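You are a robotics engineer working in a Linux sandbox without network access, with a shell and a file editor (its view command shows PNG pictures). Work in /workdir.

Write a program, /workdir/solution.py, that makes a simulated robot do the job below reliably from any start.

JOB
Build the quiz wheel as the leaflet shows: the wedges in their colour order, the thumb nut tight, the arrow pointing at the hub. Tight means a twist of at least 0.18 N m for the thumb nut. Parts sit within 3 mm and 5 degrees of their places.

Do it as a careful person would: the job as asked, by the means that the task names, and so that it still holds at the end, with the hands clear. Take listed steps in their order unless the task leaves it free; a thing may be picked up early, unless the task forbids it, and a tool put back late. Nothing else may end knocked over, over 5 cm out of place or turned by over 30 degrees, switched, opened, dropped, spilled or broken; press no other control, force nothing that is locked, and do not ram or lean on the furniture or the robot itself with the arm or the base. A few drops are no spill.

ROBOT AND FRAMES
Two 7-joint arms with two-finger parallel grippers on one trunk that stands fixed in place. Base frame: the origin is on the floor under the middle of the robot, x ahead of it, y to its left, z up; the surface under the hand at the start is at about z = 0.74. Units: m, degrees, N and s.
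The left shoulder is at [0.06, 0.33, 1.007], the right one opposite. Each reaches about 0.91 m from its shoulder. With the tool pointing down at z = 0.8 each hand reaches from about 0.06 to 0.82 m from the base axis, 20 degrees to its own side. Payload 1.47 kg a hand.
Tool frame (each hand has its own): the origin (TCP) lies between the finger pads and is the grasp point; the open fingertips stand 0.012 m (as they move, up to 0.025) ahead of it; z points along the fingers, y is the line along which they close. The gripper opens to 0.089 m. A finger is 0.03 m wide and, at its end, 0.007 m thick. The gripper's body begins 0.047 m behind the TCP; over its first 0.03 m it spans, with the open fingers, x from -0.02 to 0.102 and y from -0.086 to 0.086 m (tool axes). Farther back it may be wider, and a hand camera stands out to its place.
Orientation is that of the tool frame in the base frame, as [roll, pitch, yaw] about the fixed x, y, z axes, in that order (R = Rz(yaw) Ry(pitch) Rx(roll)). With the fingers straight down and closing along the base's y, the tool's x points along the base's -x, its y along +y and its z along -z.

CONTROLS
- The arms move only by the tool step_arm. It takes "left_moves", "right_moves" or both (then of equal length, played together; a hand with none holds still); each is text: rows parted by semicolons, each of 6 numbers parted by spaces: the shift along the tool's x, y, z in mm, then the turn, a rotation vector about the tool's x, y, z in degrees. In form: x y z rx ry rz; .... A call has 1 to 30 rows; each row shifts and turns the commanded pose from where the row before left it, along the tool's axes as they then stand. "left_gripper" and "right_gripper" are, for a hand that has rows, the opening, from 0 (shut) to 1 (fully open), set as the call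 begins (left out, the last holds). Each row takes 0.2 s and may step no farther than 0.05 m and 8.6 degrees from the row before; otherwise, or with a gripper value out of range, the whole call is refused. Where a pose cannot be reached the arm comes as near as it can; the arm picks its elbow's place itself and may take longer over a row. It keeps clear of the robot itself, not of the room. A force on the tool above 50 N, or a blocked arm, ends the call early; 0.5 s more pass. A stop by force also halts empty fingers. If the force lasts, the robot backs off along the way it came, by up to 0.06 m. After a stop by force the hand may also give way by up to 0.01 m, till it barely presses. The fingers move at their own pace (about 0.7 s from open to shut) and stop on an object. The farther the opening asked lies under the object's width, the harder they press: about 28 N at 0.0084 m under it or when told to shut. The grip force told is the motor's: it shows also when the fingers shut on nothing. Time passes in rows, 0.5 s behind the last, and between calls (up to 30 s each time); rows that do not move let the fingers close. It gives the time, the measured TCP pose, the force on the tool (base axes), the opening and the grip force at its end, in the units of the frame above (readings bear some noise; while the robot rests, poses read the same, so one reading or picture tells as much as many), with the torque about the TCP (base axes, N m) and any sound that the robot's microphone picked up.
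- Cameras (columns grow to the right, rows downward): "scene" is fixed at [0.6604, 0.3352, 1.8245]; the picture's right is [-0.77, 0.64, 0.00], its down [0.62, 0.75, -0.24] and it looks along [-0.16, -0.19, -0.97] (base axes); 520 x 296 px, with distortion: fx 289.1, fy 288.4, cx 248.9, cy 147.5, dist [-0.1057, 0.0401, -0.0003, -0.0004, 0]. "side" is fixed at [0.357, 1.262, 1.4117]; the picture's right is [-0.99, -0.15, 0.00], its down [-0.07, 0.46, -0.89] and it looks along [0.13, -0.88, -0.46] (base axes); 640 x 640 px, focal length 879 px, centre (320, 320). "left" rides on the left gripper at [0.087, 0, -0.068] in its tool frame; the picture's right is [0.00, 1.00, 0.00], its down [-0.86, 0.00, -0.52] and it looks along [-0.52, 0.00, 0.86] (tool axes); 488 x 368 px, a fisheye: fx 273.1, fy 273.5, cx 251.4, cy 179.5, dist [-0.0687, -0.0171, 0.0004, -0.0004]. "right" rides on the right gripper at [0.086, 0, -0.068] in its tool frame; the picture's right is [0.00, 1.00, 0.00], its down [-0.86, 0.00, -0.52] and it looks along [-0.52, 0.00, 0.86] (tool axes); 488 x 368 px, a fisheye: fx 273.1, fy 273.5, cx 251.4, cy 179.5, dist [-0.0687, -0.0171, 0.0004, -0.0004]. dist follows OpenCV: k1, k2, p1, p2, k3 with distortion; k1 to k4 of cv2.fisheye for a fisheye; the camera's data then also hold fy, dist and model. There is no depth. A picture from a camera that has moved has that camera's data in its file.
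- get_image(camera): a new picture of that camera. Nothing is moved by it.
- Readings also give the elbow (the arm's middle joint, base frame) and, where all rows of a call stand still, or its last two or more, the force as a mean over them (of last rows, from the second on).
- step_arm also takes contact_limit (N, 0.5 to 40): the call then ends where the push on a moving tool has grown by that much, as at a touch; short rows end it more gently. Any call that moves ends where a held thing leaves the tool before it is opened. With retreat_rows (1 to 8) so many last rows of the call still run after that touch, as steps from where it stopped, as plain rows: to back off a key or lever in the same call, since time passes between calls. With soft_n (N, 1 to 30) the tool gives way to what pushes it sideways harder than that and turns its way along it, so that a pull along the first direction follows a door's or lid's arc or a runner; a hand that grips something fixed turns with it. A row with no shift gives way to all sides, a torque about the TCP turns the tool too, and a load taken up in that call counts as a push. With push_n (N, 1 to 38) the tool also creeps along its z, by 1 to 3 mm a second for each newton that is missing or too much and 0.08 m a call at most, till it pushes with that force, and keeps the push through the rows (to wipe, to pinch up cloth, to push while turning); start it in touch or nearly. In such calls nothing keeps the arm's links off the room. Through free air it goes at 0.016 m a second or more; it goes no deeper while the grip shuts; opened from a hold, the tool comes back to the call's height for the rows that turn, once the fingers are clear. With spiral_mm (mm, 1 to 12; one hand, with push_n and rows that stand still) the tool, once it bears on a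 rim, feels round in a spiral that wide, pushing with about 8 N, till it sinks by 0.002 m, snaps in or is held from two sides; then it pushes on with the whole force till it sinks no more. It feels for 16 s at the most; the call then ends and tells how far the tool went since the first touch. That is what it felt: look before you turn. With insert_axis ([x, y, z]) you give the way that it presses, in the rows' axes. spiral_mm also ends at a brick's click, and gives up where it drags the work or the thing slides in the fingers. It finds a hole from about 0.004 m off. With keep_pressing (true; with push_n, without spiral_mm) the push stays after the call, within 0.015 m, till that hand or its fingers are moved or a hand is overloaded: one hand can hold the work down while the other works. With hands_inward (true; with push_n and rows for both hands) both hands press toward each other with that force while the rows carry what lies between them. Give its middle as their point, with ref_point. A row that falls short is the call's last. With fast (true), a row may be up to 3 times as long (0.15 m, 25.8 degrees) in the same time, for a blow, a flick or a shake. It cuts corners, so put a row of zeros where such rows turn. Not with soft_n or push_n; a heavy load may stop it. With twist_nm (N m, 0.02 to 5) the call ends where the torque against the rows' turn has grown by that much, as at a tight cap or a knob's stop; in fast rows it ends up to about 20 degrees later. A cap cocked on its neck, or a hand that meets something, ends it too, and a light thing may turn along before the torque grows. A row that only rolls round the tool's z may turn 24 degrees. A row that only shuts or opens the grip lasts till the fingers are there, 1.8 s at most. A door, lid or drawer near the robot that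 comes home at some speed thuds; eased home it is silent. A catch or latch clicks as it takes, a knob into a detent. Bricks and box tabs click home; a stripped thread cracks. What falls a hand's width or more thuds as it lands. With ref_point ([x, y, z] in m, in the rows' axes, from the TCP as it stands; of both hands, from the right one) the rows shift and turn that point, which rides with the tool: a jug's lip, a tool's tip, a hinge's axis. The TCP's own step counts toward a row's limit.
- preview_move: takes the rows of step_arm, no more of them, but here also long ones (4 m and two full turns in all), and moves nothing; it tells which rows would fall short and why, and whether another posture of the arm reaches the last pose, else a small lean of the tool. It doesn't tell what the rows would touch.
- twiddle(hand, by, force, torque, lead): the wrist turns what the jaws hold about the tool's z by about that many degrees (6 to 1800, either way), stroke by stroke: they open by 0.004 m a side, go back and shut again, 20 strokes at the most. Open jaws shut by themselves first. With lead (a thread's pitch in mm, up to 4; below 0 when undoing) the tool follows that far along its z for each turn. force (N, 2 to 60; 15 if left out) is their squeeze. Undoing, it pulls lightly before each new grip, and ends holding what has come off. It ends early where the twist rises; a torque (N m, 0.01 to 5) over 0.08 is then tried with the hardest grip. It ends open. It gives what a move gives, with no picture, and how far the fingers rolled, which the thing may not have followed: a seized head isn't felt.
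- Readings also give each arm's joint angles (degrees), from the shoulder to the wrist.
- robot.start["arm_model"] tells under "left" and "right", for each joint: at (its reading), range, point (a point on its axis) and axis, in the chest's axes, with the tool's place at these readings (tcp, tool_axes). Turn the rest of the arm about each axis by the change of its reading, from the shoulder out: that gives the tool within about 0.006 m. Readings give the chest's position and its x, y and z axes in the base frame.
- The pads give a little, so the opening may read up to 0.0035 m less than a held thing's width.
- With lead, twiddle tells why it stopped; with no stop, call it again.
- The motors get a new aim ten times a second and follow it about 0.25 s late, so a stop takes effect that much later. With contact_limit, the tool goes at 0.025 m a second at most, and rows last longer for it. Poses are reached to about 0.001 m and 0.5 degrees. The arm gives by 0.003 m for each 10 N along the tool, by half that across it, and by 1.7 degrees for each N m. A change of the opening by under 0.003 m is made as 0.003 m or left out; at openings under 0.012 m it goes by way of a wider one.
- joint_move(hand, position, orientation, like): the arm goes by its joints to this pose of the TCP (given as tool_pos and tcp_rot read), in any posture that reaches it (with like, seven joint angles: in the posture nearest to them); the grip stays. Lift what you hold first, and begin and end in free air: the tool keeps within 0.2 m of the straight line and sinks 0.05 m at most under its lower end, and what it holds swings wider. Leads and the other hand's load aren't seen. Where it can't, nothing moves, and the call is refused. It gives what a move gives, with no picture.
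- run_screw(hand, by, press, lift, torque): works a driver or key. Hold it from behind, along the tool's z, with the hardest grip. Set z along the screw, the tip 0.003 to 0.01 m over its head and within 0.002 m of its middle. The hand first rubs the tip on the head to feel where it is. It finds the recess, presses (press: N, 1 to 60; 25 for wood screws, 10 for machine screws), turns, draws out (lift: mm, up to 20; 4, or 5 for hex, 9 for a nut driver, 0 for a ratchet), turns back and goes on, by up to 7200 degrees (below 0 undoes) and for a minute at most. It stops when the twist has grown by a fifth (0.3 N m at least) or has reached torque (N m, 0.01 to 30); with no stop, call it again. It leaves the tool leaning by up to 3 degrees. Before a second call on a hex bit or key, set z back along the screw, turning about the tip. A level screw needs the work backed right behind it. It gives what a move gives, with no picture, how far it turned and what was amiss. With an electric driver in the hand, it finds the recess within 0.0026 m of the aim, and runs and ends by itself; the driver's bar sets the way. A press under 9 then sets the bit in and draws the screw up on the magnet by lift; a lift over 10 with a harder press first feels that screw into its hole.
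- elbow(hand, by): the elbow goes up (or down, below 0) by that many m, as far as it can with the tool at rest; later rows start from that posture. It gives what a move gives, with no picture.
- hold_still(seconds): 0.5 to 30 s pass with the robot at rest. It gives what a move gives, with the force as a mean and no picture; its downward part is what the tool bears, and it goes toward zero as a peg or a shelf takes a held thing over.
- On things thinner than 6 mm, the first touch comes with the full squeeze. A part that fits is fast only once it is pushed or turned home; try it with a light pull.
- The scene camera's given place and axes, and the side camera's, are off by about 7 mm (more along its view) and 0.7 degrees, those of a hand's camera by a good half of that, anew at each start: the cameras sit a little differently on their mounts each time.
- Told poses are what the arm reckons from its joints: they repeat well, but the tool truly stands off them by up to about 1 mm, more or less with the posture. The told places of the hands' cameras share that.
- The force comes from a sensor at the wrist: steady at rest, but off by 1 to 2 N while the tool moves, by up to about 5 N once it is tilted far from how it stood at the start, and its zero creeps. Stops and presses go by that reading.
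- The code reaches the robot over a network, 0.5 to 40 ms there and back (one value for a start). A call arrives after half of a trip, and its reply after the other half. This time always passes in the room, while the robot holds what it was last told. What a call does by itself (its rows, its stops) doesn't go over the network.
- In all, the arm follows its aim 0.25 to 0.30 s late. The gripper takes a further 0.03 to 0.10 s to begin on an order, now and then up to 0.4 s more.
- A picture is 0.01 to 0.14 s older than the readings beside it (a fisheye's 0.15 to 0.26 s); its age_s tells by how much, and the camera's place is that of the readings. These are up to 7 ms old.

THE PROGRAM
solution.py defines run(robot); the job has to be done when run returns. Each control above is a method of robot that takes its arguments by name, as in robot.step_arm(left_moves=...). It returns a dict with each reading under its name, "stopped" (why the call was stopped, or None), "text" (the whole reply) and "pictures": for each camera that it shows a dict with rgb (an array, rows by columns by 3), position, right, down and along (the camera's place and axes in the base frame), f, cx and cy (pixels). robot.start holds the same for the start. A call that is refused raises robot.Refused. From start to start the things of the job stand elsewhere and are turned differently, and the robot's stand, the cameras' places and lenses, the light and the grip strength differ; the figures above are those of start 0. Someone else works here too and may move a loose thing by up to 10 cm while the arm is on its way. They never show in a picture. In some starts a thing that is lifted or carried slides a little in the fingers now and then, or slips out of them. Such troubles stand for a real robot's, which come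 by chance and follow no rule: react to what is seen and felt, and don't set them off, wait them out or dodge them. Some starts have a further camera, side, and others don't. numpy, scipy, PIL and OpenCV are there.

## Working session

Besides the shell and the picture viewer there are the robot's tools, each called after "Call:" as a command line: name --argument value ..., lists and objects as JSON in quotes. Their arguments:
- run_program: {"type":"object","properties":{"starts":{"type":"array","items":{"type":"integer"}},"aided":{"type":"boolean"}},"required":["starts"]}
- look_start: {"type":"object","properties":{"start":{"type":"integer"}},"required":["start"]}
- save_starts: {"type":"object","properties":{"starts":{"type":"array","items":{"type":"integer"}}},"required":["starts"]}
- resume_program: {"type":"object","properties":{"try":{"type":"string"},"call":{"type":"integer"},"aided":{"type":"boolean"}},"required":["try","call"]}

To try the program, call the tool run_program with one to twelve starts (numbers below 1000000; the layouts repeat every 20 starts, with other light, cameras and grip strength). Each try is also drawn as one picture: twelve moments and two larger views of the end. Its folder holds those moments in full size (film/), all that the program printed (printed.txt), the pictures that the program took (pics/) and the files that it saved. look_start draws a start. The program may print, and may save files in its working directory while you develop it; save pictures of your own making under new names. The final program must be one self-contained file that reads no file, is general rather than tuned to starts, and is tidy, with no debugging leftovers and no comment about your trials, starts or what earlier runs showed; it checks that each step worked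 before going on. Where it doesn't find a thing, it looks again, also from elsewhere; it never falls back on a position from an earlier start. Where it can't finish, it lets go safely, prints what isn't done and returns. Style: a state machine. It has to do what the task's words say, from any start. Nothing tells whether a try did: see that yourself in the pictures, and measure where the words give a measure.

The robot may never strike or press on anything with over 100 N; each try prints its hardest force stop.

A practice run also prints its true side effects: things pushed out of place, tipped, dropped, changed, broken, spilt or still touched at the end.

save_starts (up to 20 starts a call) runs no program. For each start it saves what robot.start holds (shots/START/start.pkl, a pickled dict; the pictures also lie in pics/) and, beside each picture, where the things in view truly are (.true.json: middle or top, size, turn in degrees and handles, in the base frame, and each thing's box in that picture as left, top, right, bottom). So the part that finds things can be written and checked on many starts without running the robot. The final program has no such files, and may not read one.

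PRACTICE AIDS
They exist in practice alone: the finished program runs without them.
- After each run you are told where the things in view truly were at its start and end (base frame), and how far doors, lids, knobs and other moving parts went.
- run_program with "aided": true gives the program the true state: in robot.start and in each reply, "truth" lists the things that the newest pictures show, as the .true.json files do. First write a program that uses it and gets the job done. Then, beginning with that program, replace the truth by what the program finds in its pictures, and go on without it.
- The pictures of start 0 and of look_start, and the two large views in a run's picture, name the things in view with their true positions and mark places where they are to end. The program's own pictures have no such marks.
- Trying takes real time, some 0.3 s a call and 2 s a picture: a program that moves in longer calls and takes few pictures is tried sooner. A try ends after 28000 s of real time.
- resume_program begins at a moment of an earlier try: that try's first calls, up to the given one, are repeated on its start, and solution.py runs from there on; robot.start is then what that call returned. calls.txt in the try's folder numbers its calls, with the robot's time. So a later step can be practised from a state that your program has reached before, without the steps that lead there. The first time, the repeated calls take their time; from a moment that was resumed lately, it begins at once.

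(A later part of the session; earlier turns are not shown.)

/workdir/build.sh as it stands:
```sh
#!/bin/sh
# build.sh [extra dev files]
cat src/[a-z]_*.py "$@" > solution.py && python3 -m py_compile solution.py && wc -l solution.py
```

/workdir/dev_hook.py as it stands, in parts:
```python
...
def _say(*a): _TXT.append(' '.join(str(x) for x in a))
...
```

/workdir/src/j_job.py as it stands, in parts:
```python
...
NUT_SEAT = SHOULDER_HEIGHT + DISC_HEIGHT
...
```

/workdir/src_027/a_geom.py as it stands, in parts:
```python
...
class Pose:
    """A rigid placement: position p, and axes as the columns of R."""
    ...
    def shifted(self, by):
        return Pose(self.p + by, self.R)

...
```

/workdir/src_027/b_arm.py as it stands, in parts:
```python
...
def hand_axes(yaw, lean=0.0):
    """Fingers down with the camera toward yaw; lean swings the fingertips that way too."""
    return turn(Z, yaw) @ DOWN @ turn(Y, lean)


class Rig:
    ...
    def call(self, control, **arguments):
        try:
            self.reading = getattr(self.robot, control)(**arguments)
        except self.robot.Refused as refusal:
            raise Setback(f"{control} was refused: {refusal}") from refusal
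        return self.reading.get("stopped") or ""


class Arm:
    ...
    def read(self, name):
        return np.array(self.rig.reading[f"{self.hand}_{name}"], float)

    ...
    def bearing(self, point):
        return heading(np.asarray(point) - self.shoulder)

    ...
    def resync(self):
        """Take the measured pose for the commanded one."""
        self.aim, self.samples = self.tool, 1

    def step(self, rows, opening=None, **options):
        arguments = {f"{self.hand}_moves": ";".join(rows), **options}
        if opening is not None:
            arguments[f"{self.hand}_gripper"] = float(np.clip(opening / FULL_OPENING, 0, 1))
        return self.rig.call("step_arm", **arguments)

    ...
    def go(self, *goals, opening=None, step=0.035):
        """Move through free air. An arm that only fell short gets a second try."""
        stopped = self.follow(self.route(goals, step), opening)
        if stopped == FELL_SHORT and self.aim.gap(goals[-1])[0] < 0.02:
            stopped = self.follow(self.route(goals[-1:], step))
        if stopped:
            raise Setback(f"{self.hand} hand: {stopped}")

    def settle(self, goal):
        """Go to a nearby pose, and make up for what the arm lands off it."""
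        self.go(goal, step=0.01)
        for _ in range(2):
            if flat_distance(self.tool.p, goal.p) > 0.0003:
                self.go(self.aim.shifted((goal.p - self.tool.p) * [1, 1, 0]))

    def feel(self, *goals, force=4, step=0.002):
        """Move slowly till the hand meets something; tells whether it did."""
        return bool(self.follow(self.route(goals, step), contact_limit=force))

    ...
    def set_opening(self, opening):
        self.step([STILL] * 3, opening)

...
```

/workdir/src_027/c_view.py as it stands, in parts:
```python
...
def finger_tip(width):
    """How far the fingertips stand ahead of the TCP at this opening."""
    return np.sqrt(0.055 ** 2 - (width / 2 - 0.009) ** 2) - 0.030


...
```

```bash
cd /workdir && cat src/i_skills.py
```

```text
# ---------------------------------------------------------------- looking

NEAR, FAR = 0.19, 0.36      # camera distances for a close look and for an overview
CLEAR = 0.8                 # the support that makes a second close look needless
HEADROOM = 0.10             # above the table, a hand and its load are clear of everything


class Observer:
    """Moves the hands about over the table and keeps the picture of it up to date."""

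    def __init__(self, robot):
        self.rig = Rig(robot)
        self.left, self.right = Arm(self.rig, "left"), Arm(self.rig, "right")
        self.bench = Bench()
        self.parts = catalogue(self.bench)
        self.held = {self.left: None, self.right: None}
        self.search_rolls = itertools.cycle((0, 45, -45))
        self.failed_grips = []

    def other(self, arm):
        return self.right if arm is self.left else self.left

    def check_hold(self, arm):
        held = self.held[arm]
        if held and arm.width < held.grip.width - 0.006:
            self.held[arm] = None
            self.bench.fallen[held.part] = np.r_[arm.tool.p[:2], self.bench.table]
            raise Setback(f"the {held.part.name} slipped out of the fingers")

    def raised(self, arm, pose):
        """The pose lifted, if need be, till hand and load are clear of all on the table."""
        points, held = hand_shape(0.012, 0.06).corners(Pose()), self.held[arm]
        if held:
            points = np.vstack([points, held.part.shape.corners(held.pose)])
        return pose.shifted(Z * max(0, self.bench.table + HEADROOM - pose(points)[:, 2].min()))

    def travel(self, arm, goal, opening=None):
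        """Rise, go across and come down gently to goal; an opening is set once the hand is up."""
        clear, over = self.raised(arm, arm.aim), self.raised(arm, goal)
        try:
            if clear.p[2] > arm.aim.p[2] + 0.002:
                arm.go(clear)
                self.check_hold(arm)
            arm.go(over, opening=opening)
            if over.p[2] > goal.p[2] and arm.feel(goal, force=6, step=0.005):
                raise Setback(f"something is in the {arm.hand} hand's way")
        finally:
            self.check_hold(arm)

    @staticmethod
    def rest_pose(arm):
        place = np.array([0.35, 0.44 * arm.side, 1.0])
        return Pose(place, hand_axes(arm.bearing(place)))

    def rest(self, arm):
        if arm.aim.gap(self.rest_pose(arm))[0] > 0.02:
            self.travel(arm, self.rest_pose(arm))
        if arm.swivel > 45:
            arm.swing_to(self.rest_pose(arm))

    def arm_for(self, point):
        """The arm on that side of the table, with the other one out of its way."""
        arm = self.left if point[1] > 0 else self.right
        self.rest(self.other(arm))
        return arm

    def arm_at_base(self):
        return self.arm_for(self.bench.bases[self.right].p)

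    def look_from(self, arm, spot, distance, roll=0.0, lean=20.0):
        self.travel(arm, arm.vantage(spot, distance, roll, lean),
                    None if self.held[arm] else FULL_OPENING)
        return arm.look()

    def look_twice(self, arm, spot, distance, roll=0.0):
        """Two views of a spot, from places side by side."""
        aside = along(arm.bearing(spot) + roll + 90) * (0.03 + 0.1 * distance)
        return [self.look_from(arm, spot + side * aside, distance, roll) for side in (-1, 1)]

    def search_base(self, arm):
        """A view that shows the base, and the base's pose."""
        spots = [(0.48, 0.0), (0.40, 0.15), (0.40, -0.15), (0.60, 0.15), (0.60, -0.15)]
        for x, y in [base.p[:2] for base in self.bench.bases.values()][:1] + spots:
            view = self.look_from(arm, np.array([x, y, self.bench.table]), FAR)
            balance_colours(view)
            base = find_base(view, self.bench.table, self.bench.landmark())
            if base:
                return view, base
        raise Setback("the base is nowhere in view")

    def feel_top(self, arm, top, opening, force, roll=0.0):
        """Press with the fingertips where a top should be; gives how much higher it is."""
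        tool = Pose(top + finger_tip(opening) * Z, hand_axes(arm.bearing(top) + roll))
        self.travel(arm, tool.shifted(0.035 * Z), opening)
        if arm.feel(tool.shifted(-0.012 * Z), step=0.003):
            arm.press_down(force)
        return arm.tool.p[2] - tool.p[2]

    def learn_base(self, arm):
        """Find the base, feel its height, and learn the camera's mount from several views of it."""
        view, base = self.search_base(arm)
        corners = base(np.c_[rectangle(-0.07, 0.07, -0.05, 0.05), np.zeros(4)])
        nearest = corners[np.argmin(flat_distance(corners, arm.shoulder))]
        base = base.shifted(self.feel_top(arm, nearest, 0, 3) * Z)
        middle = base(np.r_[BASE_OUTLINE.mean(0), 0])
        views = [view] + [self.look_from(arm, middle, 0.26, roll * arm.side, lean)
                          for roll, lean in ((-110, -5), (0, 0), (60, 40), (110, 0))]
        base, support = calibrate(arm.camera, views, BASE, base)
        if support < 0.88 or any(base.gap(other)[0] > 0.005 or base.gap(other)[1] > 1.5
                                 for other in self.bench.bases.values()):
            raise Setback("the views of the base do not agree")
        self.bench.bases[arm], self.bench.table = base, base.p[2] - BASE_HEIGHT

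    def load_of(self, arm):
        held = self.held[arm]
        return [(held.part.shape, arm.tool @ held.pose)] if held else []

    def follow_base(self, arm, view, sure):
        """Bring the base's pose up to date from a view that shows enough of it."""
        on_it = [thing for thing in self.bench.assembly(arm) if thing[0] is not DISH]
        fit = track(self.bench.landmark(), [self.bench.bases[arm]], view, level(0.003, 0.0001, 2),
                    on_it + self.load_of(arm))
        if fit.count > 25:
            if fit.support < sure:
                raise Setback("the base is not where it was")
            self.bench.move_base(arm, fit.pose)

    def follow_wheel(self, arm, view):
        """See from above how the dish has spun, and where in it each wedge now lies. A wedge
        that is not in its place any more counts as loose again, unless a fallen part may hide it."""
        bench, base = self.bench, self.bench.bases[arm]
        patch = np.array([[x, y, WEDGE_HEIGHT] for x in (0.015, 0.038) for y in (-0.02, -0.01, 0.01, 0.02)])

        def agreement(number, place):
            return view.sample(f"faint {WEDGE_ORDER[number]}", view.project((base @ place)(patch))).mean()

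        spun = max((Pose(R=turn(Z, yaw)) for yaw in range(-180, 180, 3)), key=lambda spun: sum(
            agreement(number, spun @ place) for number, place in bench.wheel.items()) - abs(spun.yaw) / 200)
        bench.wheel = {number: spun @ place for number, place in bench.wheel.items()}
        for number, place in list(bench.wheel.items()):
            del bench.wheel[number]
            fit = track(laid_wedge(number), [base @ place], view, level(0.002, 0.0001, 3), bench.assembly(arm))
            seen = (base.inverse() @ fit.pose).levelled()
            if fit.support > 0.5 and flat_distance(seen(-KNOB_RADIUS * X), np.zeros(3)) < 0.005:
                bench.wheel[number] = seen
            elif bench.fallen or fit.support <= 0.5 and agreement(number, place) > 0.8:
                bench.wheel[number] = place
            else:
                bench.loose[self.parts[f"{WEDGE_ORDER[number]} wedge"]].insert(0, fit.pose)

    def look_at_base(self, arm):
        """A view from above, by which the base is brought up to date even if it was moved."""
        view = self.look_from(arm, self.bench.bases[arm].p, 0.24)
        try:
            self.follow_base(arm, view, 0.65 if self.bench.fallen else 0.75)
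        except Setback:
            self.bench.move_base(arm, self.search_base(arm)[1])
            view = self.look_from(arm, self.bench.bases[arm].p, 0.24)
            self.follow_base(arm, view, 0.6)
        self.follow_wheel(arm, view)
        return view

    def note_parts(self, arm, views, parts):
        """Enter where two views show these parts, newcomers first, and strike them where they
        no longer do."""
        for part in parts:
            known = self.bench.loose.get(part, [])
            found = [fit.pose for fit in part.find(views)
                     if not self.bench.is_built(arm, part, fit.pose)][:3]
            found.sort(key=lambda new: any(flat_distance(pose.p, new.p) < 0.01 for pose in known))
            unseen = [pose for pose in known
                      if not all(view.sees(pose.p[None], 40)[0] for view in views)
                      and all(flat_distance(pose.p, new.p) > 0.03 for new in found)]
            self.bench.loose[part] = found + unseen

    def overlook(self, spot, parts, roll=0.0):
        arm = self.arm_for(spot)
        views = self.look_twice(arm, spot, FAR, roll * arm.side)
        board = arm is self.right and find_board(views, self.bench.table)
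        if board and board.p[1] < self.bench.middle[1]:
            self.bench.board = board
        self.note_parts(arm, views, parts)

    def search_spots(self, side):
        """Places to look over, beginning beside the base on the given side."""
        offsets = [(-0.06, 0.29), (-0.10, 0.12), (-0.12, 0.44), (0.08, 0.42), (0.08, 0.1), (-0.06, -0.2)]
        return [self.bench.middle + [dx, side * dy, 0] for dx, dy in offsets]

    def review(self, views, shape, found):
        """Correct or strike what was noted around a part that close views have just shown."""
        for part, poses in self.bench.loose.items():
            for pose in [pose for pose in poses if flat_distance(pose.p, found.p) < 0.12]:
                if flat_distance(pose.p, found.p) < 0.02:
                    poses.remove(pose)
                    continue
                fit = fit_shape(part.shape, pose, views, loose(0.01, 10), (12, 8, 5, 3, 2, 2),
                                self.bench.holder() + [(shape, found)])
                if fit.count > 40:
                    pose.p, pose.R = fit.pose.p, fit.pose.R
                    if fit.support < part.sure - 0.1 or flat_distance(pose.p, found.p) < 0.02:
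                        poses.remove(pose)
                elif flat_distance(pose.p, found.p) < 0.05:
                    poses.remove(pose)

    def look_closely(self, part, hint):
        """The arm for a part near the hint, and the part's pose; None if it is not there.
        The hand looks again, from other sides, till the whole part shows clearly."""
        arm, misses, good_views = self.arm_for(hint.p), 0, []
        for roll in (0, 60, -60, 0):
            spot = part.shape.corners(hint).mean(0)
            spot[2] = np.clip(spot[2], self.bench.table + 0.015, self.bench.table + 0.06)
            views = self.look_twice(arm, spot, NEAR + 0.07 * (part.shape is DISH), roll * arm.side)
            fits = [fit for fit in part.find(views) if not self.bench.is_built(arm, part, fit.pose)]
            misses += not fits
            if misses == 2:
                break
            if not fits:
                continue
            fit = min(fits, key=lambda fit: flat_distance(fit.pose.p, hint.p) - 0.4 * fit.support)
            corners, hint = part.shape.corners(fit.pose), fit.pose
            if (flat_distance(corners.mean(0), spot) > 0.04
                    or any(view.sees(corners).mean() < 0.85 for view in views)):
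                continue
            good_views = good_views[-2:] + views
            if len(good_views) > 2 and fit.support < CLEAR:
                around = self.bench.holder() + [(part.shape, other.pose) for other in fits if other is not fit]
                fit = fit_shape(part.shape, hint, good_views, loose(0.003, 6), (4, 3, 2, 2), around)
            if fit.support > (CLEAR if len(good_views) == 2 else part.sure):
                pose = self.bench.grounded(part.shape, fit.pose)
                self.review(views, part.shape, pose)
                self.bench.loose[part].insert(0, pose)
                return arm, pose
        return None

    def locate(self, part):
        """Look closely where the part fell or was seen; failing that, search the table for it."""
        roll = next(self.search_rolls)
        for spot in [self.bench.fallen.get(part)] + self.search_spots(1 if part.is_wedge else -1):
            if spot is not None:
                self.overlook(spot, [part], roll)
            while self.bench.loose.get(part):
                found = self.look_closely(part, self.bench.loose[part].pop(0))
                if found:
                    return found
        part.sure = max(0.55, part.sure - 0.06)
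        raise Setback(f"the {part.name} is nowhere in view")


# ---------------------------------------------------------------- taking and putting

class Worker(Observer):
    """Takes parts, passes them from hand to hand and puts them in place."""

    def placing(self, arm, grip, in_hand, places):
        """The easiest of the part's possible places, given relative to the base, and its cost."""
        base, back = self.bench.bases[arm], in_hand.inverse()

        def further(place):
            tool = base @ place @ back
            reach = all(arm.posture(pose) is not None for pose in (tool, tool.shifted(0.06 * Z)))
            return crowding(grip.hand, tool, self.bench.fixtures()) if reach else np.inf

        return cheapest([(strain(arm, base @ place @ back), place) for place in places], further, 6)

    def passing(self, giver, grip, in_hand, seconds):
        """Where to hold a part up, and which of the (cost, grip) pairs the other hand then
        uses. The hands meet in a V."""
        taker, giving = self.other(giver), in_hand.inverse()
        spot = np.array([0.42, 0.1 * giver.side, self.bench.table + 0.18])
        options = []
        for cost, second in seconds:
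            cost += crowding(second.hand, second.tool, [(grip.hand, giving)], margin=0.004)
            across, up = unit(np.array([[1, -1], [-1, -1]]) @ [giving.R[:, 2], second.tool.R[:, 2]])
            for yaw, tilt in itertools.product(range(-45, 46, 15), range(-30, 31, 10)):
                axes = turn(Z, 90 * taker.side + yaw) @ turn(Y, tilt) @ [across, np.cross(up, across), up]
                pose = Pose(spot - axes @ second.tool.p, axes)
                options.append((cost + (yaw / 45) ** 2 + strain(giver, pose @ giving)
                                + strain(taker, pose @ second.tool), (pose, second)))

        def further(option):
            ends = ((giver, option[0] @ giving), (taker, option[0] @ option[1].tool))
            cost = 0.0
            for (arm, tool), back in itertools.product(ends, (0, 0.08)):
                joints = arm.posture(tool @ Pose(-back * Z))
                if joints is None:
                    return np.inf
                cost += ramp(joints[5], 35, 15)
            return cost

        return cheapest(options, further, 8)

    def plan_grip(self, arm, part, pose, sequel):
        """The best grip on a part; sequel(grip) is the cost of what follows with that grip. Where
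        the parts noted around it leave no way, the fingers will have to feel whether they are there."""
        def further(obstacles, grip):
            tool = pose @ grip.tool
            cost = crowding(grip.hand, tool, obstacles)
            if (cost == np.inf or grip.fouls(part.shape)
                    or any(arm.posture(tool.shifted(rise * Z)) is None for rise in (0, 0.08))):
                return np.inf
            failures = sum(np.linalg.norm(tool.p - other.p) < 0.01 and abs(tool.R[:, 1] @ other.R[:, 1]) > 0.9
                           for other in self.failed_grips)
            return cost + 4 * failures + sequel(grip)

        options = [(grip.cost + strain(arm, pose @ grip.tool), grip) for grip in part.grips
                   if (pose.R @ grip.tool.R)[2, 2] < -0.5]
        for around in (self.bench.lying(skip=pose), []):
            grip, _ = cheapest(options, functools.partial(further, self.bench.obstacles(arm) + around))
            if grip:
                return grip
        raise Setback(f"there is no way to grip the {part.name} as it lies")

    def take(self, arm, part, pose, grip, others):
        """Grip a part, after a last look at it from just behind the grip."""
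        self.travel(arm, pose @ grip.tool @ Pose(-0.035 * Z), grip.opening)
        fit = fit_shape(part.shape, pose, [arm.look()], [0.002, 0.002, 0.0005, 1, 1, 3], (5, 3, 2, 2),
                        others)
        if fit.count > 25 and fit.support < 0.45:
            raise Setback(f"the {part.name} is not where it was")
        tool = fit.pose @ grip.tool
        touched = arm.feel(tool @ Pose(2 * grip.sink * Z), step=0.003)
        short = -(tool.inverse() @ arm.tool).p[2]
        if touched and short > 0.003:
            raise Setback(f"something is in the fingers' way at the {part.name}")
        arm.set_opening(0)
        if not -0.0045 < arm.width - grip.width < 0.003:
            arm.set_opening(grip.opening)
            raise Setback(f"the fingers missed the {part.name}")
        self.held[arm] = held = Held(part, grip, pose)
        off = (arm.tool.inverse() @ tool).p
        held.pose = held.pose.shifted(off * [1, 0, not grip.sink])

    def fetch(self, part, sequel):
        """The arm that holds the part, after finding and taking it if none does."""
        for arm, held in self.held.items():
            if held and held.part is part:
                self.rest(self.other(arm))
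                return arm
        arm, pose = self.locate(part)
        grip = self.plan_grip(arm, part, pose, functools.partial(sequel, arm))
        self.failed_grips.append(pose @ grip.tool)
        self.take(arm, part, pose, grip, self.bench.holder() + self.bench.lying(skip=pose))
        self.failed_grips.pop()
        self.bench.fallen.pop(part, None)
        self.bench.loose[part].remove(pose)
        return arm

    def fetch_for(self, part, places):
        return self.fetch(part, lambda arm, grip: self.placing(arm, grip, grip.in_hand, places)[1])

    def pass_over(self, giver, seconds):
        """Hand the held part to the other hand, which takes it by one of the given grips."""
        taker, held = self.other(giver), self.held[giver]
        plan, _ = self.passing(giver, held.grip, held.pose, seconds)
        if plan is None:
            raise Setback(f"the {held.part.name} cannot be passed as it is held")
        pose, grip = plan
        planned = held.pose
        self.travel(giver, pose @ planned.inverse())
        self.travel(taker, pose @ grip.tool @ Pose(-0.08 * Z), grip.opening)
        if not self.measure_held(giver, taker.look()) or planned.gap(held.pose)[1] > 8:
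            raise Setback(f"the {held.part.name} has shifted in the fingers")
        self.take(taker, held.part, giver.tool @ held.pose, grip, held.fingers(giver.tool))
        self.let_go(giver, 0.08)
        self.rest(giver)
        if taker.swivel > 75:
            self.rest(taker)
        return taker

    def measure_held(self, arm, view):
        """See, with either hand's camera, how the part really sits in the fingers; it may have
        slid or swung between the pads. Tells whether it showed well enough."""
        self.check_hold(arm)
        held, tool = self.held[arm], arm.tool
        pads = tool @ Pose((finger_tip(held.grip.width) - 0.008) * Z)
        place = pads.inverse() @ tool @ held.pose
        slide = 0.002 if held.part.shape is ARROW else 0.001
        if view.camera is arm.camera:
            shape, aside, swing, fingers = held.part.as_held, 0.0003, 12, []
        else:
            shape, aside, swing, fingers = held.part.shape, slide, 60, held.fingers(tool)
        guesses = [pads @ Pose(R=turn(Y, angle)) for angle in sorted(range(-swing, swing + 1, 12), key=abs)]
        fit = track(Group([(shape, place)]), guesses, view, [slide, aside, slide, 0.4, 2, 3], fingers, tool.R)
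        shows = fit.count > 45 and fit.support > 0.5
        if shows:
            held.pose = tool.inverse() @ fit.pose @ place
        return shows

    def tool_for(self, arm, place, rise=0.0):
        """The tool pose that holds the part so far above a place on the base."""
        return (self.bench.bases[arm] @ place).shifted(rise * Z) @ self.held[arm].pose.inverse()

    def held_place(self, arm):
        return self.bench.bases[arm].inverse() @ arm.tool @ self.held[arm].pose

    def hover(self, arm, place, rise):
        """Carry the part over its place, and look at both."""
        self.travel(arm, self.tool_for(arm, place, rise))
        view = arm.look()
        self.measure_held(arm, view)
        self.follow_base(arm, view, 0.4)

    def aim_at(self, arm, places, height):
        """Bring the held part to just above that height, over the easiest of its places."""
        held = self.held[arm]
        place, _ = self.placing(arm, held.grip, held.pose, places)
        if place is None:
            raise Setback(f"the place for the {held.part.name} is out of reach")
        self.hover(arm, place, height - place.p[2] + 0.015)
        arm.settle(self.tool_for(arm, place, height - place.p[2] + 0.004))
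        return place

    def lower(self, arm, place, force):
        """Lower the held part toward its place till it bears; gives its height over the base."""
        arm.feel(arm.aim.shifted((place.p[2] - 0.003 - self.held_place(arm).p[2]) * Z), force=force)
        self.check_hold(arm)
        return self.held_place(arm).p[2]

    def join(self, arm, places, top, rim):
        """Lower the held part from that top height into its place, round the axle or in the socket.
        If it stays caught on a rim under a push, feel round for the hole."""
        place = self.aim_at(arm, places, top)
        for _ in range(2):
            if self.lower(arm, place, 5) < rim - 0.006:
                return
            arm.press_down(8)
            if self.held_place(arm).p[2] > rim - 0.003:
                arm.press_down(10, spiral_mm=5)
        if self.lower(arm, place, 5) > rim - 0.006:
            raise Setback(f"the {self.held[arm].part.name} does not go into its place")

    def let_go(self, arm, back=0.02):
        arm.set_opening(self.held[arm].grip.opening)
        self.held[arm] = None
        arm.go(arm.aim @ Pose(-back * Z))

    def set_down(self, arm):
        """Lay the held part down gently where it was taken from. The arrow goes to the middle
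        of the emptied board on this arm's side, with its foot away from the arm."""
        held = self.held[arm]
        pose = held.origin
        if held.part.shape is ARROW:
            spot = self.search_spots(arm.side)[0] + BOARD_HEIGHT * Z
            poses = [Pose(spot, hand_axes(yaw) @ held.pose.R) @ Pose(-ARROW_HEIGHT / 2 * Z)
                     for yaw in range(0, 360, 20)]
            pose = min(poses, key=lambda pose: 3 * strain(arm, pose @ held.pose.inverse())
                       + pose.R[:, 2] @ along(arm.bearing(spot)))
            pose = pose.shifted((spot[2] - ARROW.corners(pose)[:, 2].min()) * Z)
        tool = pose @ held.pose.inverse()
        self.travel(arm, self.raised(arm, tool))
        arm.feel(tool.shifted(-0.03 * Z), step=0.004)
        self.check_hold(arm)
        self.bench.loose[held.part].insert(0, arm.tool @ held.pose)
        self.let_go(arm)
```

```bash
cd /workdir && cat tr.sh mkres.py; sed -n '/STATE TIGHTEN/,/STATE ARROW/p' runs/027_start171/trace.txt | cut -c1-520; cat runs/032_start171/trace.txt | head -12 | cut -c1-250; tail -3 runs/032_start171/calls.txt | cut -c1-200
```

```text
#!/bin/sh
# tr.sh run [from pattern]
cat runs/$1/trace.txt | sed 's/array//g; s/np.float64//g' | sed -n "/${2:-look_closely}/,\$p" | awk '/look #/{split($2,a,"#"); n=a[2]; next} {print (n!=""?"#" n:"") $0; n=""}' | grep -v "^  File\|^    [a-z~^]\|^Traceback\|^      *[~^]" | cut -c1-${3:-230}
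# mkres.py RUN CALL [extra dev file] : build solution.py that resumes there
import sys,pickle,os
s=pickle.load(open(f'runs/{sys.argv[1]}/snap.pkl','rb'))[int(sys.argv[2])]
open('dev_resume.py','w').write(f'''

_S={s!r}
def run(robot):
    try:
        j=_restore(robot,_S)
        globals().get('_experiment',lambda j:j.work(State[_S['state']]))(j)
    except Exception as e:
        _say(_tb.format_exc()); print(repr(e))
    finally:
        _dump()
''')
os.system('./build.sh dev_hook.py dev_resume.py '+' '.join(sys.argv[3:])+' && python3 -c "import solution"')
print(s['state'])
STATE TIGHTEN call 491 t 809.6
   look #87 right
   fit follow_base group2 sup 0.90 n260 moved [-0.4 -0.2  0.1] [ 0.  0. -0.]
  follow_wheel call 494 cpu 0.5 {0: '-0.9/-0.9', 1: '-1.3/-0.2', 2: '-2.4/1.0', 3: '-3.1/1.9', 4: '-1.1/1.5', 5: '-1.5/0.9', 6: '-1.5/1.2', 7: '-1.4/1.1'}
   call 496 step_arm right {'contact_limit': 4} -> row 12 (right): touch [554.5  -1.9 862.4] F [-0.4, -0.2, 1.1] T [0.03, -0.04, 0.02] w 0.0187 t 820.1
   call 497 step_arm right {'push_n': 3} ->  [554.6  -1.9 862.4] F [-0.5, -0.2, 2.9] T [-0.02, -0.04, 0.02] w 0.0187 t 821.0
  feel_top call 497 cpu 0.0 8.3
   call 503 step_arm right {'contact_limit': 4} ->  [554.8  -2.5 852. ] F [-0.2, -0.1, 0.5] T [0.04, -0.02, 0.02] w 0.0456 t 829.1
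   call 504 twiddle right {'by': 1440, 'lead': 1.25, 'torque': 0.28} ->  [555.2  -2.4 849.7] F [-0.3, -0.1, 0.7] T [0.03, -0.04, 0.03] w 0.0473 t 893.8
      text: fingers rolled: 1080.0 / strokes: 7
   call 505 twiddle right {'by': 1440, 'lead': 1.25, 'torque': 0.28} ->  [555.3  -2.6 846.8] F [-0.3, -0.1, 0.5] T [0.04, -0.03, 0.03] w 0.0473 t 956.2
      text: fingers rolled: 900.0 / strokes: 6
   call 506 twiddle right {'by': 1440, 'lead': 1.25, 'torque': 0.28} -> the twist at the wrist rose to the torque asked for [555.1  -1.9 846.9] F [-0.4, -0.1, 0.4] T [0.03, -0.05, 0.03] w 0.0462 t 979.2
      text: fingers rolled: 83.0 / strokes: 3
   call 508 step_arm right {'ref_point': [-3.3456246876728546e-05, 0.0005783819079965835, 0.0], 'twist_nm': 0.26} -> row 2 (right): the torque grew by the amount asked [555.2  -2.  846.9] F [-0.2, -0.1, 0.9] T [0.02, -0.05, -0.03] w 0.0313 t 981.7
   look #88 right
   fit follow_base group2 sup 0.92 n260 moved [-0.1 -0.2  0.1] [ 0.  0. -0.]
  follow_wheel call 513 cpu 0.5 {0: '-1.1/-0.5', 1: '-1.3/-0.0', 2: '-2.4/1.0', 3: '-3.1/2.0', 4: '-1.1/1.5', 5: '-1.4/0.9', 6: '-1.4/1.0', 7: '-1.4/1.0'}
   call 515 step_arm right {'contact_limit': 4} -> row 14 (right): touch [554.3  -2.5 855.4] F [-0.6, -0.3, 1.4] T [0.02, -0.03, 0.02] w 0.0184 t 993.9
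   call 516 step_arm right {'push_n': 3} ->  [554.3  -2.5 855.4] F [-0.6, -0.3, 2.7] T [0.01, -0.06, 0.03] w 0.0184 t 994.9
  feel_top call 516 cpu 0.0 1.3
STATE ARROW call 516 t 994.9
   call 522 step_arm right {'contact_limit': 4} ->  [554.8  -2.5 845. ] F [-0.3, -0.1, 0.6] T [0.04, -0.04, 0.03] w 0.0456 t 1004.6
XX open [ 0.04 -0.04  0.03] 33.49999999999999
XX 0 0.02 33.5
XX 1 0.05 33.5
XX 2 0.19 33.3
XX 3 0.18 32.9
XX 4 0.14 32.6
XX 5 0.14 32.4
XX 6 0.11 32.2
XX 7 0.23 32.0
XX 8 0.19 31.7
XX 9 0.16 31.4
564 1062.3 s step_arm
565 1063.7 s step_arm
566 1065.1 s step_arm
```

```bash
cd /workdir && cat src/b_arm.py
```

```text
# ---------------------------------------------------------------- the arms

class Setback(Exception):
    """A step did not work out; the state machine may try it again."""


FULL_OPENING = 0.089
STILL = "0 0 0 0 0 0"
FELL_SHORT = "the arm fell short"
DOWN = np.diag([1.0, -1.0, -1.0])
CAMERA_PLACE = np.array([0.087, 0.0, -0.068])
LINE_OF_SIGHT = turn(Y, -24) @ Z        # clear of the fingers, near the picture's middle


def hand_axes(yaw, lean=0.0):
    """Fingers down with the camera toward yaw; lean swings the fingertips that way too."""
    return turn(Z, yaw) @ DOWN @ turn(Y, lean)


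class Rig:
    """The robot and its newest readings."""

    def __init__(self, robot):
        self.robot, self.reading = robot, robot.start

    def call(self, control, **arguments):
        try:
            self.reading = getattr(self.robot, control)(**arguments)
        except self.robot.Refused as refusal:
            raise Setback(f"{control} was refused: {refusal}") from refusal
        return self.reading.get("stopped") or ""


class Arm:
    """One arm: its kinematics, its moves and its camera."""

    def __init__(self, rig, hand):
        self.rig, self.hand, self.camera = rig, hand, Camera()
        start = rig.robot.start
        model = start["arm_model"][hand]
        chest = Pose(start["chest position"], np.array(start["chest axes"]).T)
        self.zero, self.limits = np.array(model["at"]), np.array(model["range"])
        self.pivots = chest(model["point"])
        self.axes = unit(np.array(model["axis"]) @ chest.R.T)
        self.zero_tool = chest @ Pose(model["tcp"], np.array(model["tool_axes"]).T)
        self.shoulder = self.pivots[0]
        self.side = np.sign(self.shoulder[1])
        self.resync()

    def read(self, name):
        return np.array(self.rig.reading[f"{self.hand}_{name}"], float)

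    @property
    def tool(self):
        axes = Rotation.from_euler("xyz", self.read("tcp_rot"), degrees=True).as_matrix()
        return Pose(self.read("tool_pos"), axes)

    @property
    def width(self):
        return float(self.read("grip_width"))

    @property
    def swivel(self):
        """How far the elbow has swung aside, in degrees."""
        return abs(self.read("joint angles")[2])

    def bearing(self, point):
        return heading(np.asarray(point) - self.shoulder)

    def forward(self, joints):
        link, pivots, axes = Pose(), [], []
        for pivot, axis, change in zip(self.pivots, self.axes, joints - self.zero):
            pivots.append(link(pivot))
            axes.append(link.R @ axis)
            rotation = turn(axis, change)
            link = link @ Pose(pivot - rotation @ pivot, rotation)
        return link @ self.zero_tool, np.array(pivots), np.array(axes)

    def posture(self, goal):
        """Elbow-up joint angles for a tool pose, or None if it is out of easy reach."""
        first = -self.side * self.bearing(goal.p)
        joints = np.array([first, 10, 5, 110, 0, 60, self.side * self.roll(goal)], float)
        low, high = self.limits.T.copy()
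        low[3], low[6], high[6] = 32, -400, 400
        for count in range(60):
            tool, pivots, axes = self.forward(joints)
            error = np.r_[goal.p - tool.p, 0.3 * spin_of(goal.R @ tool.R.T)]
            if np.linalg.norm(error) < 5e-4 and count > 5:
                joints[6] = wrap(joints[6])
                easy = abs(joints[2]) < 75 and joints[5] > 15 and abs(joints[6]) < 155
                return joints if easy else None
            jacobian = np.vstack([np.cross(axes, tool.p - pivots).T, 0.3 * axes.T])
            if joints[3] >= high[3] and count > 5:
                jacobian[:, 3] = 0
            inverse = jacobian.T @ np.linalg.inv(jacobian @ jacobian.T + 1e-4 * np.eye(6))
            step = np.degrees(inverse @ error)
            joints = np.clip(joints + step * min(1, 20 / np.abs(step).max()), low, high)
        return None

    def roll(self, pose):
        """How far the camera is turned from pointing away from the shoulder."""
        upright = align(pose.R[:, 2], -Z) @ pose.R
        return wrap(heading(upright[:, 0]) - self.bearing(pose.p))

    def line(self, start, goal, step):
        """Poses along a straight line, rolling the way round that the last joint allows."""
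        leans = [spin_of(align(-Z, pose.R[:, 2])) for pose in (start, goal)]
        yaws = [self.bearing(pose.p) + self.roll(pose) for pose in (start, goal)]
        if start.gap(goal)[1] < 20:
            yaws[1] = yaws[0] + wrap(yaws[1] - yaws[0])
        degrees = abs(yaws[1] - yaws[0]) + np.degrees(np.linalg.norm(leans[1] - leans[0]))
        count = int(max(1, np.ceil(start.gap(goal)[0] / step), np.ceil(degrees / 8)))
        return [Pose(start.p + s * (goal.p - start.p),
                     spin(leans[0] + s * (leans[1] - leans[0]))
                     @ hand_axes(yaws[0] + s * (yaws[1] - yaws[0])))
                for s in np.arange(1, count + 1) / count]

    def vantage(self, spot, distance, roll=0.0, lean=0.0):
        """A pose from which the camera sees the spot from that distance. The hand tilts in
        toward the shoulder or out as it must, to stay within reach."""
        bearing, inward = self.bearing(spot), 30 * ramp(flat_distance(spot, self.shoulder), 0.40, 0.18)
        for tilt in sorted(range(-40, 41, 5), key=abs):
            axes = turn(along(bearing + 90), inward + tilt) @ hand_axes(bearing + roll, lean)
            pose = Pose(spot - axes @ (CAMERA_PLACE + distance * LINE_OF_SIGHT), axes)
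            if self.posture(pose) is not None:
                return pose
        raise Setback(f"the {self.hand} hand cannot look at {np.round(spot, 2)}")

    def resync(self):
        """Take the measured pose for the commanded one."""
        self.aim, self.samples = self.tool, 1

    def step(self, rows, opening=None, **options):
        arguments = {f"{self.hand}_moves": ";".join(rows), **options}
        if opening is not None:
            arguments[f"{self.hand}_gripper"] = float(np.clip(opening / FULL_OPENING, 0, 1))
        return self.rig.call("step_arm", **arguments)

    def follow(self, poses, opening=None, **options):
        """Go through the poses. Gives the reason if the robot stopped on the way."""
        for first in range(0, len(poses), 28):
            rows = []
            for pose in poses[first:first + 28]:
                move = self.aim.inverse() @ pose
                rows.append(" ".join(f"{value:.4f}" for value in
                                     np.r_[move.p * 1000, np.degrees(spin_of(move.R))]))
                self.aim = pose
            stopped = self.step(rows + [STILL], opening, **options)
            distance, angle = self.aim.gap(self.tool)
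            if stopped or distance > 0.004 or angle > 2.5:
                self.resync()
                return stopped or FELL_SHORT
            if distance > 0.0015:
                self.samples = 0
            if np.linalg.norm(self.read("force")) < 4:
                self.samples = min(self.samples + 1, 5)
                self.aim = self.aim.toward(self.tool, 1 / self.samples)
        return ""

    def route(self, goals, step):
        """Poses along straight lines from goal to goal."""
        poses = [self.aim]
        for goal in goals:
            if goal is goals[-1] or max(poses[-1].gap(goal)) > 1e-5:
                poses += self.line(poses[-1], goal, step)
        return poses[1:]

    def go(self, *goals, opening=None, step=0.035):
        """Move through free air. An arm that only fell short gets a second try."""
        stopped = self.follow(self.route(goals, step), opening)
        if stopped == FELL_SHORT and self.aim.gap(goals[-1])[0] < 0.02:
            stopped = self.follow(self.route(goals[-1:], step))
        if stopped:
            raise Setback(f"{self.hand} hand: {stopped}")

    def settle(self, goal):
        """Go to a nearby pose, and make up for what the arm lands off it."""
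        self.go(goal, step=0.01)
        for _ in range(2):
            if flat_distance(self.tool.p, goal.p) > 0.0003:
                self.go(self.aim.shifted((goal.p - self.tool.p) * [1, 1, 0]))

    def feel(self, *goals, force=4, step=0.002):
        """Move slowly till the hand meets something; tells whether it did."""
        return bool(self.follow(self.route(goals, step), contact_limit=force))

    def press_down(self, force, **options):
        self.step([STILL] * (2 + force // 5), push_n=force, insert_axis=(self.aim.R.T @ -Z).tolist(), **options)
        self.resync()

    def set_opening(self, opening):
        self.step([STILL] * 3, opening)

    def swing_to(self, goal):
        """Go by the joints, high above the table, into the elbow-up posture."""
        orientation = Rotation.from_matrix(goal.R).as_euler("xyz", degrees=True)
        stopped = self.rig.call("joint_move", hand=self.hand, position=goal.p.tolist(),
                                orientation=orientation.tolist(),
                                like=self.posture(goal).tolist())
        self.resync()
        if stopped:
            raise Setback(f"{self.hand} arm: {stopped}")

    def look(self):
        self.rig.call("hold_still", seconds=0.5)
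        picture = self.rig.robot.get_image(camera=self.hand)["pictures"][self.hand]
        return View(picture, self.camera, self.tool, self.width)
```

```bash
cd /workdir && cat > dev_x.py <<'EOF'


def _tr(j,tag):
    r=j.rig.robot.get_image(camera='right')
    t=r.get('truth')
    s=[]
    for x in t:
        if any(k in str(x.get('name')) for k in ('nut','disc','base','dish')): s.append({k:v for k,v in x.items() if k not in('box','size','handles')})
    _say('XX',tag,s)

def _experiment(j):
    part, arm = j.parts["nut"], j.right
    spot, grip = j.bench.bases[arm](NUT_SEAT * Z + .0013*Z), part.grips[0]
    tool = Pose(spot + (0.007 + finger_tip(grip.width)) * Z, hand_axes(arm.bearing(spot)))
    arm.go(arm.aim.shifted(0.006 * Z)); arm.set_opening(grip.opening); arm.settle(tool.shifted(0.016 * Z)); arm.feel(arm.aim.shifted(-0.016 * Z))
    _tr(j,'start')
    def T(tag,n=3):
        v=[]
        for k in range(n):
            j.rig.call('hold_still',seconds=0.5); v.append(arm.read('ft_torque')[2])
        _say('XX',tag,v,round(arm.tool.yaw,2),arm.width,arm.read('finger_force'))
    T('open',5)
    arm.set_opening(0)
    T('shut',5)
    for d in (1,1,2,2,3,3,4,4):
        arm.step([f'0 0 0 0 0 {d}'])
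        _say('XX step',d,arm.read('ft_torque')[2],round(arm.tool.yaw,2))
        T('hold',5)
        if arm.read('ft_torque')[2]>0.45: break
    _tr(j,'after')
    arm.set_opening(grip.opening)
    T('open',5)
    _tr(j,'end')
EOF
python3 mkres.py 027_start171 516 dev_x.py
```

```text
2097 solution.py
ARROW
```

Call:
resume_program --try "027_start171" --call 516 --aided true

```text
start 171: the program ran to its end; ended at 1070 s after 74 calls; force stops 0; side effects: none; picture: runs/033_start171/film.png
truly, at the start (base frame, m): quiz wheel base middle [0.571, -0.001, 0.782], turned -85.0 degrees; bearing collar middle [0.458, -0.143, 0.754], turned 130.0 degrees; wheel dish middle [0.65, -0.292, 0.767], turned 90.0 degrees; blue wedge middle [0.745, 0.291, 0.761], turned -146.0 degrees; yellow wedge middle [0.707, 0.188, 0.761], turned -91.0 degrees; red wedge middle [0.501, 0.185, 0.761], turned 50.0 degrees; green wedge middle [0.512, 0.288, 0.761], turned -84.0 degrees; blue wedge middle [0.623, 0.287, 0.761], turned -166.0 degrees; yellow wedge middle [0.609, 0.188, 0.761], turned -93.0 degrees; red wedge middle [0.659, 0.451, 0.759], turned -32.0 degrees; green wedge middle [0.52, 0.463, 0.758], turned -16.0 degrees; hub disc middle [0.492, -0.252, 0.756], turned 90.0 degrees; arrow pointer middle [0.492, -0.389, 0.791], turned -180.0 degrees; thumb nut middle [0.492, -0.322, 0.76], turned 90.0 degrees; wedge board middle [0.61, 0.288, 0.744], turned -90.0 degrees; wheel parts board middle [0.61, -0.292, 0.758], turned -90.0 degrees
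truly, at the end (base frame, m): quiz wheel base middle [0.571, -0.001, 0.782], turned -85.0 degrees; wheel dish middle [0.555, -0.002, 0.789], turned 112.0 degrees; blue wedge middle [0.612, 0.001, 0.792], turned -86.0 degrees; yellow wedge middle [0.598, -0.04, 0.792], turned -131.0 degrees; red wedge middle [0.559, -0.059, 0.792], turned -176.0 degrees; green wedge middle [0.594, 0.042, 0.792], turned -41.0 degrees; blue wedge middle [0.497, -0.003, 0.792], turned 93.0 degrees; yellow wedge middle [0.513, 0.037, 0.792], turned 48.0 degrees; red wedge middle [0.552, 0.056, 0.792], turned 4.0 degrees; green wedge middle [0.517, -0.045, 0.792], turned 140.0 degrees; hub disc middle [0.556, -0.002, 0.81], turned 54.0 degrees; arrow pointer middle [0.492, -0.389, 0.791], turned 180.0 degrees; thumb nut middle [0.556, -0.002, 0.822], turned 57.0 degrees; wheel parts board middle [0.61, -0.292, 0.758], turned -90.0 degrees; wedge board middle [0.61, 0.288, 0.744], turned -90.0 degrees; quiz wheel leaflet middle [0.96, -0.004, 0.873], turned -94.0 degrees
```

```bash
cd /workdir && grep XX runs/033_start171/trace.txt | sed 's/np.float64//g' | cut -c1-600
```

```text
XX start [{'name': 'quiz wheel base', 'centre': [0.571, -0.001, 0.782], 'yaw': -85.0, 'tilt': 0, 'foot_top_z': [0.74, 0.823]}, {'name': 'wheel dish', 'centre': [0.555, -0.002, 0.789], 'yaw': 112.0, 'tilt': 0, 'foot_top_z': [0.774, 0.804]}, {'name': 'hub disc', 'centre': [0.556, -0.002, 0.81], 'yaw': 55.0, 'tilt': 0, 'foot_top_z': [0.805, 0.814]}, {'name': 'thumb nut', 'centre': [0.556, -0.002, 0.822], 'yaw': 58.0, 'tilt': 0, 'foot_top_z': [0.814, 0.83]}]
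XX open [(0.03), (0.03), (0.03), (0.03), (0.03)] 33.5 0.0456 0.1
XX shut [(0.03), (0.03), (0.05), (0.06), (0.06)] 33.5 0.0316 22.2
XX step 1 0.23 32.9
XX hold [(0.2), (0.12), (0.13), (0.12), (0.11)] 32.7 0.032 21.9
XX step 1 0.26 32.1
XX hold [(0.19), (0.11), (0.15), (0.1), (0.12)] 31.9 0.032 21.4
XX step 2 0.25 29.8
XX hold [(0.11), (0.17), (0.15), (0.13), (0.12)] 29.6 0.032 22.5
XX step 2 0.24 27.9
XX hold [(0.2), (0.11), (0.06), (0.15), (0.11)] 27.6 0.032 21.3
XX step 3 0.21 24.9
XX hold [(0.11), (0.05), (0.05), (0.04), (0.07)] 24.7 0.032 22.0
XX step 3 0.14 21.9
XX hold [(0.16), (0.07), (0.05), (0.09), (0.09)] 21.7 0.0316 22.0
XX step 4 0.11 17.6
XX hold [(0.01), (-0.01), (0.03), (0.01), (-0.04)] 17.4 0.0316 21.3
XX step 4 0.14 13.8
XX hold [(0.13), (0.03), (0.05), (-0.03), (0.03)] 13.6 0.0313 20.1
XX after [{'name': 'quiz wheel base', 'centre': [0.571, -0.001, 0.782], 'yaw': -85.0, 'tilt': 0, 'foot_top_z': [0.74, 0.823]}, {'name': 'wheel dish', 'centre': [0.555, -0.002, 0.789], 'yaw': 112.0, 'tilt': 0, 'foot_top_z': [0.774, 0.804]}, {'name': 'hub disc', 'centre': [0.556, -0.002, 0.81], 'yaw': 54.0, 'tilt': 0, 'foot_top_z': [0.805, 0.814]}, {'name': 'thumb nut', 'centre': [0.556, -0.002, 0.822], 'yaw': 57.0, 'tilt': 0, 'foot_top_z': [0.814, 0.83]}]
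XX open [(0.02), (0.02), (0.02), (0.02), (0.02)] 13.5 0.0452 0.0
XX end [{'name': 'quiz wheel base', 'centre': [0.571, -0.001, 0.782], 'yaw': -85.0, 'tilt': 0, 'foot_top_z': [0.74, 0.823]}, {'name': 'wheel dish', 'centre': [0.555, -0.002, 0.789], 'yaw': 112.0, 'tilt': 0, 'foot_top_z': [0.774, 0.804]}, {'name': 'hub disc', 'centre': [0.556, -0.002, 0.81], 'yaw': 54.0, 'tilt': 0, 'foot_top_z': [0.805, 0.814]}, {'name': 'thumb nut', 'centre': [0.556, -0.002, 0.822], 'yaw': 57.0, 'tilt': 0, 'foot_top_z': [0.814, 0.83]}]
```

```bash
cd /workdir && cat > dev_x.py <<'EOF'


def _tr(j):
    r=j.rig.robot.get_image(camera='right')
    return [(x['name'][:5],x['yaw']) for x in r.get('truth') if any(k in str(x.get('name')) for k in ('nut','disc','dish'))]

def _experiment(j):
    part, arm = j.parts["nut"], j.right
    arm.resync(); grip=part.grips[0]
    _say('XX start',_tr(j),arm.tool.yaw,arm.read('joint angles'))
    for rep in range(5):
        arm.set_opening(0)
        for d in ((10,10,10,10) if rep==0 else (4,4,4,4,4)):
            n=int(np.ceil(d/4))
            arm.step([f'0 0 0 0 0 {d/n}']*n)
            _say('XX step',d,arm.read('ft_torque')[2],round(arm.tool.yaw,1),arm.width,_tr(j))
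        arm.set_opening(grip.opening)
        _say('XX open',arm.read('ft_torque')[2],_tr(j))
        arm.step(['0 0 0 0 0 -10']*(4 if rep==0 else 2))
EOF
python3 mkres.py 027_start171 491 dev_x.py
```

```text
2083 solution.py
TIGHTEN
```

Call:
resume_program --try "027_start171" --call 505 --aided true

```text
start 171: the program ran to its end; ended at 999 s after 69 calls; force stops 0; side effects: none; picture: runs/034_start171/film.png
truly, at the start (base frame, m): quiz wheel base middle [0.571, -0.001, 0.782], turned -85.0 degrees; bearing collar middle [0.458, -0.143, 0.754], turned 130.0 degrees; wheel dish middle [0.65, -0.292, 0.767], turned 90.0 degrees; blue wedge middle [0.745, 0.291, 0.761], turned -146.0 degrees; yellow wedge middle [0.707, 0.188, 0.761], turned -91.0 degrees; red wedge middle [0.501, 0.185, 0.761], turned 50.0 degrees; green wedge middle [0.512, 0.288, 0.761], turned -84.0 degrees; blue wedge middle [0.623, 0.287, 0.761], turned -166.0 degrees; yellow wedge middle [0.609, 0.188, 0.761], turned -93.0 degrees; red wedge middle [0.659, 0.451, 0.759], turned -32.0 degrees; green wedge middle [0.52, 0.463, 0.758], turned -16.0 degrees; hub disc middle [0.492, -0.252, 0.756], turned 90.0 degrees; arrow pointer middle [0.492, -0.389, 0.791], turned -180.0 degrees; thumb nut middle [0.492, -0.322, 0.76], turned 90.0 degrees; wedge board middle [0.61, 0.288, 0.744], turned -90.0 degrees; wheel parts board middle [0.61, -0.292, 0.758], turned -90.0 degrees
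truly, at the end (base frame, m): quiz wheel base middle [0.569, -0.002, 0.782], turned -85.0 degrees; bearing collar middle [0.554, -0.003, 0.768], turned -161.0 degrees; wheel dish middle [0.554, -0.003, 0.789], turned 112.0 degrees; blue wedge middle [0.61, 0.001, 0.792], turned -86.0 degrees; yellow wedge middle [0.597, -0.041, 0.792], turned -131.0 degrees; red wedge middle [0.558, -0.06, 0.792], turned -176.0 degrees; green wedge middle [0.592, 0.041, 0.792], turned -41.0 degrees; blue wedge middle [0.496, -0.004, 0.792], turned 93.0 degrees; yellow wedge middle [0.511, 0.037, 0.792], turned 48.0 degrees; red wedge middle [0.551, 0.055, 0.792], turned 4.0 degrees; green wedge middle [0.516, -0.046, 0.792], turned 140.0 degrees; hub disc middle [0.555, -0.003, 0.81], turned 54.0 degrees; arrow pointer middle [0.492, -0.389, 0.791], turned 180.0 degrees; thumb nut middle [0.554, -0.003, 0.822], turned 65.0 degrees; wheel parts board middle [0.61, -0.292, 0.758], turned -90.0 degrees; wedge board middle [0.61, 0.288, 0.744], turned -90.0 degrees
```

```bash
cd /workdir && grep XX runs/034_start171/trace.txt | sed 's/np.float64//g' | cut -c1-200
```

```text
XX start [('wheel', 112.0), ('hub d', 55.0), ('thumb', 139.0)] -146.4 [ 49.2  32.1 -19.2  95.1  12.7  54.8 171.9]
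XX step 10 0.05 -156.4 0.0309 [('wheel', 112.0), ('hub d', 55.0), ('thumb', 129.0)]
XX step 10 0.03 -166.2 0.0309 [('wheel', 112.0), ('hub d', 55.0), ('thumb', 119.0)]
XX step 10 0.04 -176.2 0.0309 [('wheel', 112.0), ('hub d', 55.0), ('thumb', 109.0)]
XX step 10 0.02 179.5 0.0309 [('wheel', 112.0), ('hub d', 55.0), ('thumb', 105.0)]
XX open 0.02 [('wheel', 112.0), ('hub d', 55.0), ('thumb', 105.0)]
XX step 4 0.05 -144.3 0.0316 [('wheel', 112.0), ('hub d', 55.0), ('thumb', 101.0)]
XX step 4 0.02 -148.4 0.0316 [('wheel', 112.0), ('hub d', 55.0), ('thumb', 97.0)]
XX step 4 0.05 -152.5 0.0316 [('wheel', 112.0), ('hub d', 55.0), ('thumb', 93.0)]
XX step 4 0.07 -156.4 0.0316 [('wheel', 112.0), ('hub d', 55.0), ('thumb', 89.0)]
XX step 4 0.08 -160.5 0.0316 [('wheel', 112.0), ('hub d', 55.0), ('thumb', 86.0)]
XX open 0.03 [('wheel', 112.0), ('hub d', 55.0), ('thumb', 86.0)]
XX step 4 0.11 -144.3 0.0309 [('wheel', 112.0), ('hub d', 55.0), ('thumb', 82.0)]
XX step 4 0.13 -148.4 0.0309 [('wheel', 112.0), ('hub d', 55.0), ('thumb', 78.0)]
XX step 4 0.17 -152.4 0.0309 [('wheel', 112.0), ('hub d', 55.0), ('thumb', 74.0)]
XX step 4 0.23 -156.0 0.0309 [('wheel', 112.0), ('hub d', 55.0), ('thumb', 70.0)]
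XX step 4 0.22 -159.9 0.0309 [('wheel', 112.0), ('hub d', 55.0), ('thumb', 66.0)]
XX open 0.02 [('wheel', 112.0), ('hub d', 55.0), ('thumb', 66.0)]
XX step 4 0.22 -144.2 0.032 [('wheel', 112.0), ('hub d', 54.0), ('thumb', 66.0)]
XX step 4 0.18 -148.0 0.032 [('wheel', 112.0), ('hub d', 54.0), ('thumb', 66.0)]
XX step 4 0.14 -152.1 0.0316 [('wheel', 112.0), ('hub d', 54.0), ('thumb', 66.0)]
XX step 4 0.07 -156.6 0.0313 [('wheel', 112.0), ('hub d', 54.0), ('thumb', 66.0)]
XX step 4 0.23 -159.8 0.0309 [('wheel', 112.0), ('hub d', 54.0), ('thumb', 66.0)]
XX open 0.03 [('wheel', 112.0), ('hub d', 54.0), ('thumb', 65.0)]
XX step 4 0.26 -144.2 0.032 [('wheel', 112.0), ('hub d', 54.0), ('thumb', 65.0)]
XX step 4 0.18 -148.2 0.032 [('wheel', 112.0), ('hub d', 54.0), ('thumb', 65.0)]
XX step 4 0.15 -152.4 0.0316 [('wheel', 112.0), ('hub d', 54.0), ('thumb', 65.0)]
XX step 4 0.04 -156.2 0.0313 [('wheel', 112.0), ('hub d', 54.0), ('thumb', 65.0)]
XX step 4 0.22 -160.0 0.0309 [('wheel', 112.0), ('hub d', 54.0), ('thumb', 65.0)]
XX open 0.03 [('wheel', 112.0), ('hub d', 54.0), ('thumb', 65.0)]
```

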